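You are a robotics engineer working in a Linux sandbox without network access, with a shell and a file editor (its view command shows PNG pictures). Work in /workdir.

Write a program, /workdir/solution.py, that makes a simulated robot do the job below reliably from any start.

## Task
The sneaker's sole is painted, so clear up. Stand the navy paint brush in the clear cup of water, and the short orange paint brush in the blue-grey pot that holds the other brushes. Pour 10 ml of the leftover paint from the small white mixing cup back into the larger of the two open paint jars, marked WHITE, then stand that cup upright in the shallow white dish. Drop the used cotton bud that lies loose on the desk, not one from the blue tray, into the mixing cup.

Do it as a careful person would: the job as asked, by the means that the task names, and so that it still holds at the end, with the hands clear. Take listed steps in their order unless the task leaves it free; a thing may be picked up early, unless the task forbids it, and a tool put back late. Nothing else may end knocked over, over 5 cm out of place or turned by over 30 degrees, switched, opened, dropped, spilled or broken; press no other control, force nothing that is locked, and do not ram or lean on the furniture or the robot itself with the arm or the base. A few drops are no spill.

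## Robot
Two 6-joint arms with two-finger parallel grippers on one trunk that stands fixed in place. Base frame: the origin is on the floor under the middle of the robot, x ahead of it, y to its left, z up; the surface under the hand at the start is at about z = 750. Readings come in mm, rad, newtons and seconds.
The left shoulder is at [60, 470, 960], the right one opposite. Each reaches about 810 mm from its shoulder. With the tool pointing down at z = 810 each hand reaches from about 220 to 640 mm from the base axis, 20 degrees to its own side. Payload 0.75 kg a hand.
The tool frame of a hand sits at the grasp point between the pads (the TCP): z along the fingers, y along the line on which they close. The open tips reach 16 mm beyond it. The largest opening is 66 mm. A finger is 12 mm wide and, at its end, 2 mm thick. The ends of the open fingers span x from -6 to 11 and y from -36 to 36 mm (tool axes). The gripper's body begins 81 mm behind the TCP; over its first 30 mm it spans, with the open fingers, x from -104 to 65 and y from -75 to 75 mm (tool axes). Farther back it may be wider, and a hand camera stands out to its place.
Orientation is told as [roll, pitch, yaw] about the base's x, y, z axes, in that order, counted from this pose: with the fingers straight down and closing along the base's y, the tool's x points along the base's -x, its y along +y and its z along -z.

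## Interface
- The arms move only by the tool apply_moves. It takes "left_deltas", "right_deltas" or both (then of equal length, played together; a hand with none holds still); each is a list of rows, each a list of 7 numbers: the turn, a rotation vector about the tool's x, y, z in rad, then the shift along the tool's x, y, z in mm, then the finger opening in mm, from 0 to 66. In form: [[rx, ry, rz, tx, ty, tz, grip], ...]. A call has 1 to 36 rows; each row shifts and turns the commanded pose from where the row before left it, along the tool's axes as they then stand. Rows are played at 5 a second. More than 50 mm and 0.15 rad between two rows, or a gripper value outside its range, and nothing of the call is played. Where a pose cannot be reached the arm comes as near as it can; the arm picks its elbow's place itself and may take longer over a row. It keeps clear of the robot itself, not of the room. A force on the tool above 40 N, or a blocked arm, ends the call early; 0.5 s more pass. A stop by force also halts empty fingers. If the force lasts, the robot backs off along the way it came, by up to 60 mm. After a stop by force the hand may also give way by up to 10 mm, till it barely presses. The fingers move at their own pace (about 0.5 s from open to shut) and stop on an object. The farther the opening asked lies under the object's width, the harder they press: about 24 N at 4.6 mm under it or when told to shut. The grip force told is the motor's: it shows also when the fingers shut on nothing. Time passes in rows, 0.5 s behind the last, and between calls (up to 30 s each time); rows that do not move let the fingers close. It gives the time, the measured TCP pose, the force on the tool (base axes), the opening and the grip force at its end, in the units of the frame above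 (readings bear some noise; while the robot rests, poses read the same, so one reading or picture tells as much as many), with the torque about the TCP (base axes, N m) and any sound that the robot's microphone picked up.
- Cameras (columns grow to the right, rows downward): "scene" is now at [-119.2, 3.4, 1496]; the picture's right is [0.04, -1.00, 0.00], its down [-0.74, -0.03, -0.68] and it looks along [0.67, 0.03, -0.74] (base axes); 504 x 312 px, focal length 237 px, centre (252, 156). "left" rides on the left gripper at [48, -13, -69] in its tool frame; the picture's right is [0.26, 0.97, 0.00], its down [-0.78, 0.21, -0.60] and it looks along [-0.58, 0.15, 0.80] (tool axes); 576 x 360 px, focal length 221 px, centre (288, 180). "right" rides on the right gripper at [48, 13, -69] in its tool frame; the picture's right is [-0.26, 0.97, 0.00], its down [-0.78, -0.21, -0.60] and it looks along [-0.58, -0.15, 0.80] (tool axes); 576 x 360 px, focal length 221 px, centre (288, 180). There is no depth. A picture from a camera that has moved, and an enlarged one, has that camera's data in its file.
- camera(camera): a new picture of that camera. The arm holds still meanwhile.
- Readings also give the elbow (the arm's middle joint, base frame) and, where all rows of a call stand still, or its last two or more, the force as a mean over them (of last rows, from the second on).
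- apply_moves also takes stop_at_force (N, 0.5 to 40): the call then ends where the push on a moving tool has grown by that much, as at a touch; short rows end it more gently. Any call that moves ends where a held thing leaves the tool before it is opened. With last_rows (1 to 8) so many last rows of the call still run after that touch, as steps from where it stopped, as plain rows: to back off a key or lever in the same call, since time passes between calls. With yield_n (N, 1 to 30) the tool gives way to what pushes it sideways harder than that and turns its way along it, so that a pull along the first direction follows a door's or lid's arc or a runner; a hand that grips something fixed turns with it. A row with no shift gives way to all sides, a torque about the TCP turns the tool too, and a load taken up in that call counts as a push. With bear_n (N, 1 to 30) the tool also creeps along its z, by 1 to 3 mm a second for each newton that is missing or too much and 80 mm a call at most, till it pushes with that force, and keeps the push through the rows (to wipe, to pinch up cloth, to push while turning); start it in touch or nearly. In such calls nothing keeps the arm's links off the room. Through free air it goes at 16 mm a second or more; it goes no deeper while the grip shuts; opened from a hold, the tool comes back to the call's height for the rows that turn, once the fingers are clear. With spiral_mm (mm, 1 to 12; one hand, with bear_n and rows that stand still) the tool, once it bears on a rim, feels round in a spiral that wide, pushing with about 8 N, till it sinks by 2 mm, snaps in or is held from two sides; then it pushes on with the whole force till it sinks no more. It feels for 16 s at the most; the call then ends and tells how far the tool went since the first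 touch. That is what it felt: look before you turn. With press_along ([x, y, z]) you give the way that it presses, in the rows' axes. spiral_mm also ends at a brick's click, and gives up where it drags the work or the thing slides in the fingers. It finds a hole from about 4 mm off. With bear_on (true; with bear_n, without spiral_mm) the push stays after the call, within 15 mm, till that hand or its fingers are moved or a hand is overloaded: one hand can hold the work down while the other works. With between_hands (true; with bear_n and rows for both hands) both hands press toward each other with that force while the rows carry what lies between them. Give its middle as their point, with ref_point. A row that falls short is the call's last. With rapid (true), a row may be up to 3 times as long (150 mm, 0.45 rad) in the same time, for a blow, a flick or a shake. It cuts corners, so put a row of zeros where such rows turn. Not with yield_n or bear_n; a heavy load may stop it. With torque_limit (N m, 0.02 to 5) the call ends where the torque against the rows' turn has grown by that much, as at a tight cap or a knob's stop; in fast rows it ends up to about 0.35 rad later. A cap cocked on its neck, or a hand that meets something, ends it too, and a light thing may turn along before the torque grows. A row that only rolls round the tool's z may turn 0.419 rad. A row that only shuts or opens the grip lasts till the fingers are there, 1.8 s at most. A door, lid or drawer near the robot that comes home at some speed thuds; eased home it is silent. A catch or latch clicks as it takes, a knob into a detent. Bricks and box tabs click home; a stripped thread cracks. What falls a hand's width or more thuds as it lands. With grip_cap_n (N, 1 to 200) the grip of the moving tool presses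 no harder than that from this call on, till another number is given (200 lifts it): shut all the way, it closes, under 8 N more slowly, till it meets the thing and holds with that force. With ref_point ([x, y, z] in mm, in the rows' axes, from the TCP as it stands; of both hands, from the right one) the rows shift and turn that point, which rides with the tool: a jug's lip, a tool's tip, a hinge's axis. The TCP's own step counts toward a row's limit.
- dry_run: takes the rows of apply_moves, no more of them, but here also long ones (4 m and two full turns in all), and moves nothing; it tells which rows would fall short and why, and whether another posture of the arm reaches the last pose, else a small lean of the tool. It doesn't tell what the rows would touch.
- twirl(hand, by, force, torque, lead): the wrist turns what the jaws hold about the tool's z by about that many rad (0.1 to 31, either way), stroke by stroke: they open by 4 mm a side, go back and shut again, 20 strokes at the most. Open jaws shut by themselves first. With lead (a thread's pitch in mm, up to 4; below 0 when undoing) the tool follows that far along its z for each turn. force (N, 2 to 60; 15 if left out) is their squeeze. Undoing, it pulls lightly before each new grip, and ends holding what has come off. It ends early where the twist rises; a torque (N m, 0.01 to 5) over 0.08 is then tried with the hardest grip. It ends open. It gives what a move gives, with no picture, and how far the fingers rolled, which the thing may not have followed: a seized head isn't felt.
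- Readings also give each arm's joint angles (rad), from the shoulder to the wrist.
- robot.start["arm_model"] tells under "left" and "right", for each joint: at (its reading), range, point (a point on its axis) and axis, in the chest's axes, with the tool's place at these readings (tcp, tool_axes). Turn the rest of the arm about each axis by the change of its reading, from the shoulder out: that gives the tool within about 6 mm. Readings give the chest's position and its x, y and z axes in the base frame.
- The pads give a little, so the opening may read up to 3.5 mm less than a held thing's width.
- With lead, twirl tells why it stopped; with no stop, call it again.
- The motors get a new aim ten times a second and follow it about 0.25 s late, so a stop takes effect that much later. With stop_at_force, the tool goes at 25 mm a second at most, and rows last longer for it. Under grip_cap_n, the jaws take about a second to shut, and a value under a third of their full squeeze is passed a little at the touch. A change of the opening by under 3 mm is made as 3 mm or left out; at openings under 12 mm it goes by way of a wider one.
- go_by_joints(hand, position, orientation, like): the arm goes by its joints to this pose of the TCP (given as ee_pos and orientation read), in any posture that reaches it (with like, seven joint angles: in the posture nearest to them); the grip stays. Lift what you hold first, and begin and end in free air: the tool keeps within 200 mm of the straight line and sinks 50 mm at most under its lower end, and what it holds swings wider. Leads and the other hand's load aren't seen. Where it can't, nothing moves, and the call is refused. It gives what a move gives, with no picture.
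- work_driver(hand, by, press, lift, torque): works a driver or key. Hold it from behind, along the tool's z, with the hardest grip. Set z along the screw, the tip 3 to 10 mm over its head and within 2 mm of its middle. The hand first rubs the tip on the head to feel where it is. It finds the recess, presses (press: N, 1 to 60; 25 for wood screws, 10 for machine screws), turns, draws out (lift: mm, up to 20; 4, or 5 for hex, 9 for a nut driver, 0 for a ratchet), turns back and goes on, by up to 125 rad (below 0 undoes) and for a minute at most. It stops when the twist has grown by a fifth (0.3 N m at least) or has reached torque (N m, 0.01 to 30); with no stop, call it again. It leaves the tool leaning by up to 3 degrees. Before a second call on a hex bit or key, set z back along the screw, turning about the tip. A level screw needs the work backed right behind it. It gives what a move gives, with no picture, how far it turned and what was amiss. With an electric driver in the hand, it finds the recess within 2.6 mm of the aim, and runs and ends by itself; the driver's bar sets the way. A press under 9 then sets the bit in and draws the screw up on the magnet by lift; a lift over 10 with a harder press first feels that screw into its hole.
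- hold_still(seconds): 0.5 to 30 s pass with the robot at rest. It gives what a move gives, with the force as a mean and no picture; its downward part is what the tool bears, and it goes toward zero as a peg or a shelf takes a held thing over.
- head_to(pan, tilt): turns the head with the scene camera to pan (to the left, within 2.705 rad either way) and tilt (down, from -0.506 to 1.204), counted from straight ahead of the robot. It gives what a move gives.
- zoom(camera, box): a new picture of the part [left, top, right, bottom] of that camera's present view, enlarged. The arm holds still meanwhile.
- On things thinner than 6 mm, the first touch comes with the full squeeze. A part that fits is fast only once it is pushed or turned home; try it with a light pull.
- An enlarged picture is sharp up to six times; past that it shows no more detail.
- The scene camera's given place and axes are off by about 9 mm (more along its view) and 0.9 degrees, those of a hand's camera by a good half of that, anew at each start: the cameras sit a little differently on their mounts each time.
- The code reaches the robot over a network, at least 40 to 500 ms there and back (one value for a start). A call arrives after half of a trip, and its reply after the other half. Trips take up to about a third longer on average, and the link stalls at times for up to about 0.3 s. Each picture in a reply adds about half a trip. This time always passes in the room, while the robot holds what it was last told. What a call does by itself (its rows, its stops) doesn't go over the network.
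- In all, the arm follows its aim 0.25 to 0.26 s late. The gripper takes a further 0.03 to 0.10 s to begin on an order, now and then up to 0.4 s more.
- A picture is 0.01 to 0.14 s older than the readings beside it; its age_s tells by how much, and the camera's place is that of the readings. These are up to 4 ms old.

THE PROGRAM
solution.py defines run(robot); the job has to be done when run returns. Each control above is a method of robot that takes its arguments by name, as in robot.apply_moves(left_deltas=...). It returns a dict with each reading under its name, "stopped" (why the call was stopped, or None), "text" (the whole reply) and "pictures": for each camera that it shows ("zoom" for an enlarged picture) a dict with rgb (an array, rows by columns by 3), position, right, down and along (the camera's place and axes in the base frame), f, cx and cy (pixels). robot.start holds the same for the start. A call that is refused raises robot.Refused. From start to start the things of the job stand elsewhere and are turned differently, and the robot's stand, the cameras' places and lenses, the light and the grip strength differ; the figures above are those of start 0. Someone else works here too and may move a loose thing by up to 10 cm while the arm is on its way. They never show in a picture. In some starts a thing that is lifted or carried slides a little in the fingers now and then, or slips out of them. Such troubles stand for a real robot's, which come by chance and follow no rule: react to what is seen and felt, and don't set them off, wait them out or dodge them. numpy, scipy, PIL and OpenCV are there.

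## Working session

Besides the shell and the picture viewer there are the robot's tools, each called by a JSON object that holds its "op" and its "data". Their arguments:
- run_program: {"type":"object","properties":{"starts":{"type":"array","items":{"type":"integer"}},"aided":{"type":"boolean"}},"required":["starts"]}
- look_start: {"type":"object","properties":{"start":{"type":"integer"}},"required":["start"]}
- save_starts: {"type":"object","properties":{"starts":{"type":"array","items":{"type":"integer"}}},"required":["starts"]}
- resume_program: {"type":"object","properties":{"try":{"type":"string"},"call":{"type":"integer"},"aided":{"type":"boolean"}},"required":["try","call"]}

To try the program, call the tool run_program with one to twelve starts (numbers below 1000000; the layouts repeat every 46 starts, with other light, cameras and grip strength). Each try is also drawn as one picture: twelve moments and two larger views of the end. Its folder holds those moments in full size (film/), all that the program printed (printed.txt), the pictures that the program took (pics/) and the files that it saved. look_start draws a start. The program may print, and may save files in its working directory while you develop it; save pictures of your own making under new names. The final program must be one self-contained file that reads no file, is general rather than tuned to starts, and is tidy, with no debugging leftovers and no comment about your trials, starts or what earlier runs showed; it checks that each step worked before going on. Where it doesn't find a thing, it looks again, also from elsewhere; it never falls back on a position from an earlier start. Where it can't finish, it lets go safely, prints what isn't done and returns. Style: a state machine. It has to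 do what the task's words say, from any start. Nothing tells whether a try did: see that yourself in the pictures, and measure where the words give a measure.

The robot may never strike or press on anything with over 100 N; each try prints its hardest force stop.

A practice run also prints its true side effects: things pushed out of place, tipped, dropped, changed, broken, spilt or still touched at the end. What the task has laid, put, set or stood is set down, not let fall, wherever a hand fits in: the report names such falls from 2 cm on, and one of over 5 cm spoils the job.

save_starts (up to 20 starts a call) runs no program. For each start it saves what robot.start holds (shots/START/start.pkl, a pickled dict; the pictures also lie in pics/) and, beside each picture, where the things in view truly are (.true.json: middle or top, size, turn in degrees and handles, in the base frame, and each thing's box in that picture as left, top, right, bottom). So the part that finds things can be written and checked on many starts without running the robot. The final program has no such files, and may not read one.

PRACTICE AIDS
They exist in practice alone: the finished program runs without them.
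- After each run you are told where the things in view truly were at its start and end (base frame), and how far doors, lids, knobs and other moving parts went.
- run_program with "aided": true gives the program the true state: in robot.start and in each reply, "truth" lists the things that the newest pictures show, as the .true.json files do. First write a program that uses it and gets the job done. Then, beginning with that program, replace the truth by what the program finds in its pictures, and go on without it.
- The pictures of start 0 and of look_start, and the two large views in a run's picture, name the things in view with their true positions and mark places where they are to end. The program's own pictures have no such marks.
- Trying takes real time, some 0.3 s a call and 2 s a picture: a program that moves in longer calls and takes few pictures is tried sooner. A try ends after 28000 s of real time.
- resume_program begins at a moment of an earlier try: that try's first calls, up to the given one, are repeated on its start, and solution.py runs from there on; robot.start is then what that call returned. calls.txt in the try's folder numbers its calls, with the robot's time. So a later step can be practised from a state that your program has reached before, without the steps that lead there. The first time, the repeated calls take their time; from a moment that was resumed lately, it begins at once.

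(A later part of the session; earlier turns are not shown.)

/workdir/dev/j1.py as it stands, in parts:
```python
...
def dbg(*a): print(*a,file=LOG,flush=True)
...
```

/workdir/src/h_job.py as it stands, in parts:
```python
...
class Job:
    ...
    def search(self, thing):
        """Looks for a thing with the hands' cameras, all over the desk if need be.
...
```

```bash
cd /workdir && cat > tmp/np.py <<'E'
import glob,re
for d in sorted(glob.glob('runs/054_*')):
    cur=None;out={}
    for l in open(d+'/dbg.txt'):
        if l.startswith('=='):
            cur=l[3:].strip() if l[3:6] in('NEG','POS') else None
        elif cur and 'sticks' in l:
            m=re.search(r'sticks (-?[\d.]+)',l)
            out.setdefault(cur,[]).append(float(m.group(1)) if m else None)
    print(d[5:],{k:v for k,v in out.items() if 'navy' not in k})
E
./py tmp/np.py; ./py tmp/sheet2.py 054_start54 054_start149 054_start100 054_start53; cat src/h_job.py
```

```text
054_start100 {'NEG orange brush': [0.0, 0.0, 0.0, 0.0], 'POS orange brush': [0.73, 0.64, 0.48, 0.69], 'NEG cotton bud': [-0.03, -0.11, -0.12, -0.02], 'POS cotton bud': [0.32, 0.24, 0.51, 0.39]}
054_start120 {'NEG orange brush': [0.02, 0.0, 0.0, 0.0], 'POS orange brush': [0.71, 0.73, 0.59, 0.72], 'NEG cotton bud': [0.01, -0.08, -0.08, -0.04], 'POS cotton bud': [0.09, 0.41, 0.33, 0.41]}
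054_start149 {'NEG orange brush': [0.02, 0.0, 0.01, 0.0], 'POS orange brush': [0.74, 0.77, 0.74, 0.78], 'NEG cotton bud': [-0.03, -0.07, -0.11, 0.04], 'POS cotton bud': [0.4, 0.54, 0.46, 0.44]}
054_start52 {'NEG orange brush': [0.0, 0.0, 0.0, 0.0], 'POS orange brush': [0.72, 0.61, 0.43, 0.71], 'NEG cotton bud': [0.02, -0.06, -0.09, 0.0], 'POS cotton bud': [0.17, 0.36, 0.38, 0.34]}
054_start53 {'NEG orange brush': [0.03, 0.0, 0.0, 0.0], 'POS orange brush': [0.72, 0.66, 0.46, 0.69], 'NEG cotton bud': [0.01, -0.05, -0.06, 0.02], 'POS cotton bud': [0.42, 0.52, 0.46, 0.55]}
054_start54 {'NEG orange brush': [0.0, 0.0, 0.0, 0.0], 'POS orange brush': [0.72, 0.61, 0.46, 0.7], 'NEG cotton bud': [-0.02, -0.09, -0.1, -0.03], 'POS cotton bud': [0.14, 0.26, 0.38, 0.5]}
054_start69 {'NEG orange brush': [0.0, 0.0, 0.0, 0.0], 'POS orange brush': [0.73, 0.7, 0.52, 0.7], 'NEG cotton bud': [0.0, -0.09, -0.07, -0.01], 'POS cotton bud': [0.39, 0.46, 0.5, 0.4]}
054_start98 {'NEG orange brush': [0.05, 0.0, 0.0, 0.04], 'POS orange brush': [0.71, 0.68, 0.62, 0.7], 'NEG cotton bud': [0.0, -0.04, -0.04, -0.01], 'POS cotton bud': [0.16, 0.56, 0.5, 0.39]}


# ---------------------------------------------------------------------------- the job

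DOSE = 10.0              # ml
TILT_PER_ML = 2.2 * DEG  # by which the cup is tipped further for more paint
TRIES = 12               # mishaps after which a chore is given up
LEAST_SCORE = {NAVY: 0.42, ORANGE: 0.42, BUD: 0.75}   # other long edges can pass for a stick
LEAST_CLARITY = {NAVY: 0.45, ORANGE: 0.33, OTHER_BRUSH: 0.45, BUD: 0.18}   # of a stick that leans in a vessel


class Job:
    """The state machine: each state is a method that gives the next one."""

    def __init__(self, robot):
        self.robot, self.rig = robot, Rig(robot)
        self.planner = Planner(self.rig)
        self.chores, self.undone = list(CHORES), []
        self.on_desk = [*CAPS, POT, GLASS, NAVY, ORANGE, CUP, JAR, DISH]   # what the head looks for
        self.overview, self.calibrated = None, []
        self.hints = {}              # thing: where it was last, if it has been looked for at all
        self.grasp, self.relaying = None, False
        self.offered = False         # whether a stick that has left the hand may be in its vessel
        self.way_out = None          # a hand and the pose by which it leaves a tight place
        self.doubtful = []           # vessels that have been found but not yet looked into
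        self.refuted = []            # things and places where they were not to be had
        self.sights = {}             # vessel: close pictures of it, posed in its own frame
        self.levels = {}             # vessel: the height of its paint before any is poured
        self.tilts, self.poured = [], False
        self.mishaps = self.relays = 0

    def run(self):
        state = self.wake
        while state:
            try:
                state = state()
            except (Trouble, self.robot.Refused, ValueError) as trouble:   # the last is a fit that broke down
                print(f"trouble: {trouble}")
                if isinstance(trouble, Missing):
                    self.refuted.append((trouble.thing, self.survey.spot(trouble.thing)))
                    self.forget(trouble.thing)
                self.mishaps += 1
                state = self.recover if self.mishaps < 2 * TRIES else self.stop if self.rig.held else None
        for words in self.undone + [chore.words for chore in self.chores]:
            print(f"not done: {words}")

    @property
    def survey(self):
        return self.rig.survey

    @property
    def chore(self):
        return self.chores[0]

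    # -------- finding things

    def wake(self):
        for hand, arm in self.rig.arms.items():
            arm.go_afresh(PARKED[hand])
        self.robot.head_to(pan=0, tilt=0.95)
        self.rig.wide = View(self.robot.camera(camera="scene")["pictures"]["scene"])
        return self.look_over

    def look_over(self):
        """With the arms out of the way, the head finds whatever is not where it was."""
        rig, survey = self.rig, self.survey
        for hand in SIDE:
            rig.park(hand)
        shot, view = rig.head_view(WORK_AREA)
        lost = [thing for thing in self.on_desk if thing not in survey.marks
                or not trace(view, thing, lying_at(survey.state(thing)), 3.0).clear]
        for thing in lost:
            self.forget(thing)
        for pale in (False, True, False):   # what is found corrects the camera's pose for the next round
            for thing in lost:
                if (thing.colour == "white") == pale and thing not in survey.marks:
                    self.locate(view, thing, find(view, thing, WORK_AREA))
            survey.absorb(shot, [view], lost)
        rig.clutter = clutter_columns(view)
        for thing in survey.marks:
            if isinstance(thing, Round):
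                rig.clutter = outside(rig.clutter, survey.state(thing), thing.girth + 12)
        if POT in lost:
            rig.standing[POT] = ANY_BRUSHES
        self.overview = view
        return self.choose

    def forget(self, thing):
        if thing in self.survey.marks:
            self.hints[thing] = [self.survey.state(thing)[:2]]
            del self.survey.marks[thing]

    def locate(self, view, thing, candidates):
        """Marks a thing at the first of these places that shows it clearly and that no other thing takes.

        A place that has been refuted comes last, and after a second time not at all.
        """
        others = [(self.survey.spot(other), 0.8 * other.girth) for other in self.survey.marks
                  if isinstance(other, Round)]

        def refusals(state):
            return sum(other is thing and np.linalg.norm(state[:2] - spot[:2]) < 25 for other, spot in self.refuted)

        for score, state in sorted(candidates, key=lambda candidate: refusals(candidate[1])):
            free = refusals(state) < 2 and all(np.linalg.norm(state[:2] - spot[:2]) > foot for spot, foot in others)
            if free and score > LEAST_SCORE.get(thing, -1) and trace(view, thing, lying_at(state), 4.0).clear:
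                self.survey.mark(thing, state)
                if thing not in CAPS:
                    self.rig.unseen = outside(self.rig.unseen, state, 150)
                if thing in (GLASS, CUP, JAR, DISH) and thing not in self.doubtful:
                    self.doubtful.append(thing)
                return True
        return False

    def calibrate(self, hand):
        spots = sorted((self.survey.spot(thing, 30) for thing in self.survey.marks),
                       key=lambda spot: np.linalg.norm(spot[:2] - [380, 150 * SIDE[hand]]))
        if len(spots) < 4:
            raise Trouble("the head makes out too little on the desk")
        first = self.mishaps % min(3, len(spots) - 3)   # each new attempt looks elsewhere
        self.rig.calibrate(hand, np.mean(spots[first:first + 4], 0))
        self.calibrated.append(hand)
        return self.look_over

    def examine(self, vessel):
        """Looks into a vessel from three sides, with the arm that will work there, and measures the cup's paint."""
        rig, views = self.rig, []
        hand = nearer_hand(self.survey.spot(POT if vessel is GLASS else JAR) if {POT, JAR} <= set(self.survey.marks)
                           else self.survey.spot(vessel))
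        rig.arms[hand].grip = OPEN
        for turn, distance in ((0, 190), (-55, 140), (55, 140)):
            spot = self.survey.spot(vessel, vessel.height - 10)
            rig.travel(hand, rig.viewpoint(hand, spot, turn * DEG, 15 * DEG, distance + 0.5 * (vessel.height - 45)))
            try:
                views.append(self.survey.around(vessel, rig.close_up(hand, vessel)[1]))
            except Missing:
                continue
        if not views:
            raise Missing(vessel)
        self.sights[vessel] = views
        if vessel is CUP and not self.tilts:
            self.levels[CUP] = paint_height(views, CUP)
        return self.choose

    def search(self, thing):
        """Looks for a thing with the hands' cameras, all over the desk if need be.

        Where it is suspected they look from three sides, since the desk's glare may hide it from one.
        """
        rig, last = self.rig, self.hints.setdefault(thing, [])

        def closer(places):
            return [(middle[:2], 70, turn) for middle in places for turn in (0, 60, -60)]

        suspects = find(rig.mask_things(self.overview), thing, WORK_AREA)[:3]
        sweep = sorted(np.column_stack(combinations((280, 420, 560), range(-450, 451, 150))),
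                       key=lambda middle: np.linalg.norm(middle - (last or [WORK_AREA.middle])[0]))
        looks = closer([state for score, state in suspects if thing is not BUD or score > 0.65] + last)
        looks += [(middle, 115, 0) for middle in sweep]
        while looks:
            middle, half, turn = looks.pop(0)
            spot, area = np.r_[middle, DESK], Area(middle, (half, half))
            hand, turn = nearer_hand(spot), turn + (0, 20, -20)[self.mishaps % 3]
            rig.arms[hand].grip = OPEN
            try:
                pose = rig.viewpoint(hand, spot, turn * DEG, -10 * DEG, 165 + half)
            except Trouble:
                continue
            rig.travel(hand, pose)
            view = rig.mask_things(rig.look(hand, detail=area.corners(0))[-1 if thing is BUD else 0])
            candidates = find(view, thing, area)
            if self.locate(view, thing, candidates):
                return self.choose
            if half > 100 and thing is BUD:
                looks = closer([state for _, state in candidates[:1]]) + looks
        if thing is BUD and self.chore.thing is not BUD:
            return self.choose
        self.refuted.clear()
        self.mishaps += TRIES // 3 + 1
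        raise Trouble(f"the {thing.name} is nowhere to be seen")

    def sticks_in(self, hand, vessel, thing, end):
        """Looks into a vessel, from several sides if need be; gives balls round the sticks of this kind in it."""
        rig = self.rig
        rig.arms[hand].grip = OPEN
        for turn, tilt in ((0, 0), (60, -15), (-60, -15), (0, -25)):
            spot = self.survey.spot(vessel, vessel.height)
            rig.travel(hand, rig.viewpoint(hand, spot, turn * DEG, tilt * DEG, 100 + 1.3 * vessel.height))
            whole, close = rig.close_up(hand, vessel, 2.2)
            view, desk = self.survey.around(vessel, close), whole.desk_colour(Area(spot, (150, 150)))
            sticks = leaning_bud(view, vessel) if thing is BUD else leaning_brushes(view, desk, vessel, thing, end)
            found = [balls for clarity, balls in sticks if clarity > LEAST_CLARITY[thing]]
            if found:
                return np.vstack(found)
        return NO_LOAD

    def inspect_pot(self):
        self.rig.standing[POT] = self.sticks_in(nearer_hand(self.survey.spot(POT)), POT, OTHER_BRUSH, -1)
        return self.choose

    # -------- choosing and picking up

    def choose(self):
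        rig = self.rig
        if not self.chores:
            return None
        if self.mishaps >= TRIES:
            return self.lay_down if rig.held else self.give_up
        for hand in SIDE:
            if hand not in self.calibrated:
                return partial(self.calibrate, hand)
        while self.doubtful and not rig.held:
            vessel = self.doubtful.pop()
            if vessel in self.survey.marks:
                return partial(self.examine, vessel)
        chore = self.chore
        pouring = chore.thing is CUP and not self.poured
        if self.offered and not rig.held and chore.vessel in self.survey.marks:
            return self.verify_stick
        for thing in [chore.vessel] + [JAR] * pouring + [chore.thing] * (not rig.held):
            if thing not in self.survey.marks:
                return self.lay_down if rig.held else partial(self.search, thing)
        if POT in self.survey.marks and rig.standing[POT] is ANY_BRUSHES:
            if not rig.held:
                return self.inspect_pot
            if chore.vessel is POT:
                return self.lay_down
        if rig.held:
            return self.delivery()
        if BUD not in self.hints:
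            return partial(self.search, BUD)
        if pouring and CUP not in self.levels:
            return partial(self.examine, CUP)
        if chore.thing is NAVY and BUD in self.survey.marks:
            self.planner.reserve(CHORES[-1])
        cost, self.grasp = self.planner.best_grasp(chore, True, pouring)
        self.relaying = False
        if cost > 14 + 10 * self.relays:
            least, grasp = self.planner.best_grasp(chore)
            if cost - least > 10 and self.relays < 2:
                self.grasp, self.relaying = grasp, True
        if self.grasp is None:
            raise Missing(chore.thing, "cannot be taken")
        return self.pick

    def delivery(self):
        if self.relaying:
            return self.lay_down
        if isinstance(self.chore.thing, Stick):
            return self.insert
        return self.stand_cup if self.poured else self.pour

    def pick(self):
        rig, thing, grasp = self.rig, self.chore.thing, self.grasp
        hand, arm = grasp.hand, rig.arms[grasp.hand]

        def taking(height):
            return shifted(lying_at(self.survey.state(thing)) @ grasp.tool, height * UP)

        arm.grip, planned = OPEN, taking(APPROACH)
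        rig.travel(hand, planned, within=3)
        rig.look(hand, thing)
        if gap(planned, taking(APPROACH))[0] > 10:
            self.mishaps += 1
            return self.choose
        self.way_out = hand, taking(APPROACH + 15)
        arm.set_grip(grasp.opening)
        rig.slide(hand, taking(22), within=2.5)
        if isinstance(thing, Stick):
            rig.slide(hand, taking(7), 6)
            arm.touch_down()
            if abs(grasp.tool[2, 1]) > 0.1:   # the lower finger of a banked hand rises as it closes
                arm.set_grip(grasp.opening - 12)
                arm.touch_down()
            arm.pinch()
        else:
            rig.slide(hand, taking(1), 6, within=2.5)
            arm.set_grip(0, grip_cap_n=10)
        rig.held[hand] = thing, grasp.hold
        tucked = PLATFORM_EDGE + 18 - place(lying_at(self.survey.state(thing)), hull(thing))[:, 0].min()
        self.forget(thing)
        if thing in self.on_desk:
            self.on_desk.remove(thing)
        if tucked > 0:
            self.way_out = hand, shifted(self.way_out[1], tucked * AHEAD)
            rig.slide(hand, shifted(rig.tool(hand), 14 * UP), 6)
            rig.slide(hand, shifted(rig.tool(hand), tucked * AHEAD), 6)
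        self.leave()
        self.check_hold(rig.picture(hand)[1])
        return self.delivery()

    def leave(self):
        if self.way_out:
            (hand, pose), self.way_out = self.way_out, None
            self.rig.slide(hand, pose, 9)

    def check_hold(self, view, head=None):
        """Makes sure that the thing is in the hand, and finds how it sits there; tells how far its foot has shifted.

        For a stick that takes the head's picture as well.
        """
        rig, hand = self.rig, self.grasp.hand
        (thing, hold), width = rig.held[hand], rig.arms[hand].width
        views = [view.posed(self.survey.mount(hand))]
        views[0].clear = np.ones_like(view.clear)
        if thing is not CUP:
            rig.mask_fingers(hand, views[0], width)
        if head:
            views.append(head.posed(np.linalg.inv(rig.tool(hand)) @ head.pose))
        clarity, found = fit_hold(views, thing, hold)
        if width < (40 if thing is CUP else 1.5):
            self.let_go(OPEN)
            raise Trouble(f"the {thing.name} is not in the hand")
        foot = np.zeros(3) if thing is CUP else thing.axis(self.grasp.end * thing.length / 2)
        shift = np.linalg.norm(place(found, foot) - place(hold, foot))
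        watched = head and views[1].sees(place(found, thing.outline()[0])).mean() > 0.4
        if clarity < 0.4 or not (thing is CUP or watched and shift > 7):
            return 0.0
        rig.held[hand] = thing, found
        return shift

    def let_go(self, opening):
        """Opens the fingers; the thing counts as lying on the desk till it is seen in its vessel."""
        hand = self.grasp.hand
        thing = self.rig.held.pop(hand)[0]
        if thing is not BUD:
            self.on_desk.append(thing)
        self.rig.arms[hand].set_grip(opening)

    # -------- delivering sticks

    def watch(self, vessel, thing):
        """The head's picture of a vessel and of the stick over it; the vessel must not be gone."""
        spot = self.survey.spot(vessel)
        view = self.rig.head_view(Area(spot, (60, 60)), vessel.height + 0.7 * thing.length)[1]
        seen = trace(view, vessel, lying_at(self.survey.state(vessel)), 5.0)
        if seen.shown > 0.4 and seen.quality < 0.55:
            raise Trouble(f"the {vessel.name} does not show where it was")
        return view

    def insert(self):
        rig, chore, hand = self.rig, self.chore, self.grasp.hand
        self.offered = True
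        for _ in range(4):
            hold = rig.held[hand][1]
            poses = self.planner.insertion(hand, chore, hold, self.grasp.end)[1]
            if poses is None:
                return self.lay_down
            over, low = poses
            rig.travel(hand, over, within=4)
            if not self.check_hold(rig.look(hand)[0], self.watch(chore.vessel, chore.thing)):
                break
        else:
            raise Trouble(f"the {chore.thing.name} keeps shifting in the fingers")
        self.way_out = hand, over
        rig.slide(hand, low, 8, within=4)
        self.watch(chore.vessel, chore.thing)
        self.let_go(AJAR + 8)
        rig.arms[hand].rest(1.0)
        self.way_out = hand, shifted(low, -55 * low[:3, 2])
        self.leave()
        if chore.thing is NAVY:
            top = heading(bearing(-(low @ hold)[:3, 0]))
            rig.standing[GLASS] = rod(5 * UP - 23 * top, 171 * UP + 87 * top, 12)
        return self.verify_stick

    def verify_stick(self):
        rig, chore = self.rig, self.chore
        hand = nearer_hand(self.survey.spot(chore.vessel)) if chore.thing is BUD else self.grasp.hand
        found = self.sticks_in(hand, chore.vessel, chore.thing, self.grasp.end)
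        self.offered = False
        if not len(found):
            raise Trouble(f"the {chore.thing.name} does not show in the {chore.vessel.name}")
        self.forget(chore.thing)
        rig.standing[chore.vessel] = np.vstack([found, rig.standing[POT]]) if chore.vessel is POT else found
        return self.next_chore

    # -------- pouring

    def approach(self, vessel, plan):
        """Brings the cup to where its hand sees the vessel over the lip; gives the direction and that pose."""
        rig, hand = self.rig, self.grasp.hand
        way = plan(hand, rig.held[hand][1])[1]
        if way is None:
            raise Trouble(f"the cup cannot be brought to the {vessel.name}")
        yaw, ready = way
        self.leave()
        rig.travel(hand, upright(ready) @ np.linalg.inv(rig.held[hand][1]))
        self.way_out = hand, rig.tool(hand)
        self.check_hold(rig.picture(hand)[1])
        self.carry([ready], 12, 4)
        return yaw, ready, self.look_past_cup(vessel)

    def look_past_cup(self, vessel):
        whole, close = self.rig.close_up(self.grasp.hand, vessel, 4.0)
        self.check_hold(whole)
        self.rig.mask_hand(self.grasp.hand, close)
        return self.survey.around(vessel, close)

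    def jar_level(self, ready):
        """The paint's height in the jar; where the cup hides it, a further tilt lets the camera see past the lip."""
        for tilt in (8 * DEG, 16 * DEG):
            view = self.look_past_cup(JAR)
            try:
                return paint_height([view], JAR)
            except Trouble:
                self.carry([turned(ready, tilt * ready[:3, 1], place(ready, LIP))], 10, 4)
        return paint_height([self.look_past_cup(JAR)], JAR)

    def carry(self, cups, step, within=None, slack=0.25 * DEG):
        """Moves the held cup through these poses."""
        rig, hand = self.rig, self.grasp.hand
        tools = [rig.tool(hand), *(np.array(cups) @ np.linalg.inv(rig.held[hand][1]))]
        path = [q for start, end in itertools.pairwise(tools) for q in rig.straight(hand, start, end)]
        rig.arms[hand].follow(paced(hand, path, step), slack)
        if within:
            rig.arms[hand].settle(path[-1], within)

    def cup_tilt(self):
        hand = self.grasp.hand
        return np.arccos((self.rig.tool(hand) @ self.rig.held[hand][1])[2, 2])

    def pour(self):
        """Tips the cup over the jar to a tilt at which just the rest should stay in it, and measures the dose."""
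        rig, hand = self.rig, self.grasp.hand
        if not self.tilts:
            self.tilts.append(dosing_tilt(self.levels[CUP]))
        wanted = self.tilts[-1]
        yaw, ready, view = self.approach(JAR, self.planner.pour)
        if JAR not in self.levels:
            self.levels[JAR] = paint_height([view, *self.sights.get(JAR, [])], JAR)

        def arc(tilt, back=0.0):
            return tipped(JAR, self.survey.spot(JAR), yaw, tilt, back)

        tilts = np.linspace(READY, wanted - 1.5 * DEG, 9)
        self.carry([arc(tilts[0], 30), arc(tilts[2], 20)], 12, 3)
        self.look_past_cup(JAR)
        self.carry([arc(tilts[2])], 8, 3)
        self.carry([arc(tilt) for tilt in tilts[3:]], 10)
        for _ in range(3):
            self.check_hold(rig.picture(hand)[1])
            if self.cup_tilt() > wanted - 0.7 * DEG:
                break
            self.carry([arc(wanted)], 10, slack=0.6 * DEG)
        rig.arms[hand].rest(5)
        self.carry([arc(tilt) for tilt in tilts[-2:2:-1]], 14)
        rig.arms[hand].rest(5)   # for the last drop on the lip
        self.carry([*map(arc, tilts[2::-1]), ready], 14, 4)
        level = self.jar_level(ready)
        dose = JAR.volume(self.levels[JAR], level)
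        if dose < 0.93 * DOSE and level < JAR.height - 4 and wanted < self.tilts[0] + 7 * DEG:
            self.tilts.append(wanted + TILT_PER_ML * min(DOSE - dose, 2.5))
            return self.pour
        print(f"by its level the jar has got {dose:.1f} ml")
        if abs(dose - DOSE) > 0.2 * DOSE:
            self.undone.append(f"pour just {DOSE:.0f} ml of paint back")
        self.poured, self.mishaps = True, 0
        self.leave()
        return self.stand_cup

    def stand_cup(self):
        rig, hand = self.rig, self.grasp.hand
        yaw = self.approach(DISH, self.planner.setting)[0]
        spot = self.survey.spot(DISH)
        self.carry([frame(rot_z(yaw), spot + 50 * UP)], 12, 3)
        self.way_out = hand, rig.tool(hand)
        self.check_hold(rig.picture(hand)[1])
        self.carry([frame(rot_z(yaw), spot + 20 * UP)], 8, 2)
        toe = place(np.linalg.inv(rig.held[hand][1]), finger_corners(52, 1))[:, 2].min()
        self.carry([frame(rot_z(yaw), spot + max(DISH.bore[0][0] - 0.5, DISH.height + 5 - toe) * UP)], 4)
        self.let_go(59)
        rig.slide(hand, shifted(rig.tool(hand), 12 * UP), 6)
        rig.arms[hand].grip = OPEN
        self.survey.mark(CUP_IN_DISH, self.survey.state(DISH))
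        self.way_out = hand, shifted(rig.tool(hand), 45 * UP)
        self.leave()
        return self.verify_cup

    def verify_cup(self):
        """Sees, from several sides if need be, that the cup stands in the dish."""
        rig, hand, survey = self.rig, self.grasp.hand, self.survey
        spot, floor = survey.spot(DISH), DISH.bore[0][0]
        for turn in (0, 60, -60):
            rig.travel(hand, rig.viewpoint(hand, spot + 40 * UP, turn * DEG, 3 * DEG, 150))
            view = rig.look(hand, detail=spot + hull(CUP_IN_DISH) * [1.3, 1.3, 1.1])[1]
            cup = trace(view, CUP_IN_DISH, lying_at(survey.state(DISH)), 8.0)
            view.hide(survey.spot(CUP_IN_DISH, floor) + hull(CUP), 1)
            dish = trace(view, DISH, lying_at(survey.state(DISH)), 5.0)
            if dish.clear and cup.clear and cup.quality > 0.88:   # the dish's rim half passes for the cup's
                break
        else:
            del survey.marks[CUP_IN_DISH]
            raise Trouble("the cup does not show in the dish")
        del survey.marks[DISH]
        self.on_desk[self.on_desk.index(DISH)] = CUP_IN_DISH
        return self.next_chore

    # -------- going on

    def lay_down(self):
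        """Lays the thing on a free place of the desk, from where it is easier to take."""
        rig, hand = self.rig, self.grasp.hand
        thing, hold = rig.held[hand]
        state = self.planner.laying(self.grasp, self.chore, hold)[1]
        if state is None:
            raise Trouble(f"there is no place to lay the {thing.name} down")
        low = lying_at(state) @ np.linalg.inv(hold)
        rig.travel(hand, shifted(low, APPROACH * UP), within=4)
        rig.look(hand)
        self.way_out = hand, shifted(low, (APPROACH + 15) * UP)
        rig.slide(hand, shifted(low, 12 * UP), 8, within=3)
        rig.slide(hand, shifted(low, (thing is not CUP) * 2 * UP), 4)
        self.let_go(self.grasp.opening)
        self.survey.mark(thing, state)
        self.relays, self.offered = self.relays + 1, False
        self.leave()
        if thing in (NAVY, ORANGE):   # in full view it shows best which way round it lies
            self.forget(thing)
        return self.look_over

    def stop(self):
        """Lowers what is still in the hand as far as there is room, lets go of it and draws back."""
        rig, hand = self.rig, self.grasp.hand
        start, obstacles, load = rig.tool(hand), rig.obstacles(), rig.load(hand)
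        low = start
        while rig.clearance(hand, rig.joints(hand, low), obstacles, load=load) > 5 \
                and (place(low, load[:, :3])[:, 2] - load[:, 3]).min() > DESK + 3:
            low = shifted(low, -4 * UP)
        try:
            rig.slide(hand, low, 8)
        finally:
            self.let_go(self.grasp.opening)
        rig.slide(hand, start)

    def next_chore(self):
        thing = self.chores.pop(0).thing
        if thing in self.on_desk and thing not in self.survey.marks:
            self.on_desk.remove(thing)
        self.rig.shunned.clear()
        self.mishaps, self.relays, self.offered = 0, 0, False
        return self.look_over

    def give_up(self):
        self.undone.append(self.chore.words)
        if self.chore.thing is CUP:   # the bud must not end in paint that is still to go back
            self.undone.append(self.chores.pop().words)
        return self.next_chore

    def recover(self):
        """Gets clear, sees whether the thing is still in the hand, and takes stock of the desk."""
        rig = self.rig
        rig.shunned += [rig.tool(hand) for hand in SIDE if not rig.is_parked(hand)]
        for hand, arm in rig.arms.items():
            if arm.grip == 0 and hand not in rig.held:
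                arm.set_grip(self.grasp.opening)
        self.leave()
        for hand in list(rig.held):
            self.check_hold(rig.picture(hand)[1])
        if self.chores and self.chore.thing is BUD:
            self.forget(BUD)
        return self.look_over


def dosing_tilt(level):
    """The tilt at which nearly the dose has run out of a cup that was filled to this height."""
    return (74.9 + 1.8 * (21 - level)) * DEG


def nearer_hand(spot):
    return "left" if spot[1] > 0 else "right"


def run(robot):
    Job(robot).run()
```

View /workdir/tmp/a.png

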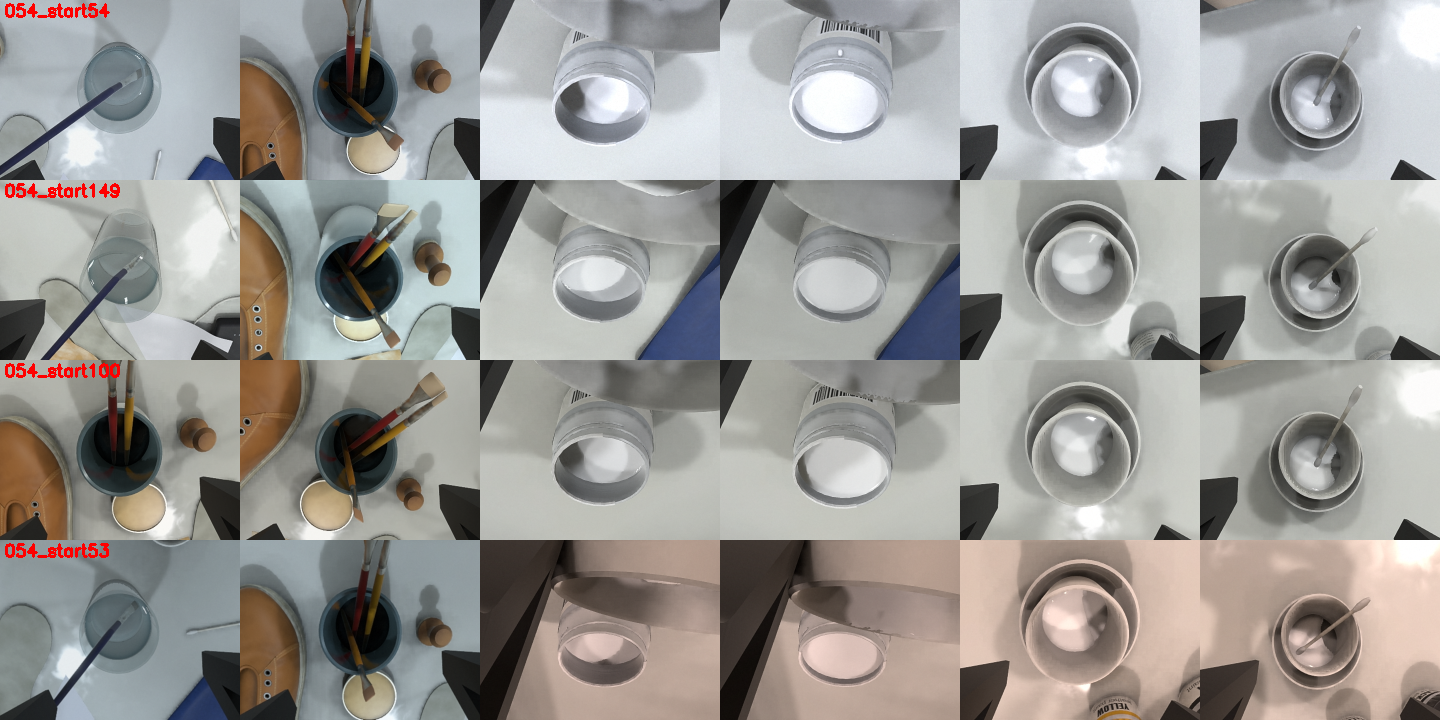

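```bash
cd /workdir && ./mk && ./py tmp/lint.py; awk 'length>120' solution.py; wc -l solution.py; cp solution.py old/clean_055.py; grep -n -i -E "dbg|debug|truth|open\(|pickle|REC" solution.py | head
```

```text
once: []
unused top: []
attr never read []
undefined set()
2276 solution.py
318:        """Points on the circle, the direction across it and the width of the band there."""
1293:        to the one asked for; `turn` counts from the arm's own direction."""
1524:        """How the cup gets to a vessel most easily: the direction, and the pose from which it has a last look.
1526:        `working` holds the cup's poses at the vessel, each for all directions.
1574:    """Points on the edges that a stick or the cup shows to an eye, and the edges' directions; all in its own frame."""
1744:                state = self.recover if self.mishaps < 2 * TRIES else self.stop if self.rig.held else None
1775:        for pale in (False, True, False):   # what is found corrects the camera's pose for the next round
2082:        """Brings the cup to where its hand sees the vessel over the lip; gives the direction and that pose."""
2251:    def recover(self):
```

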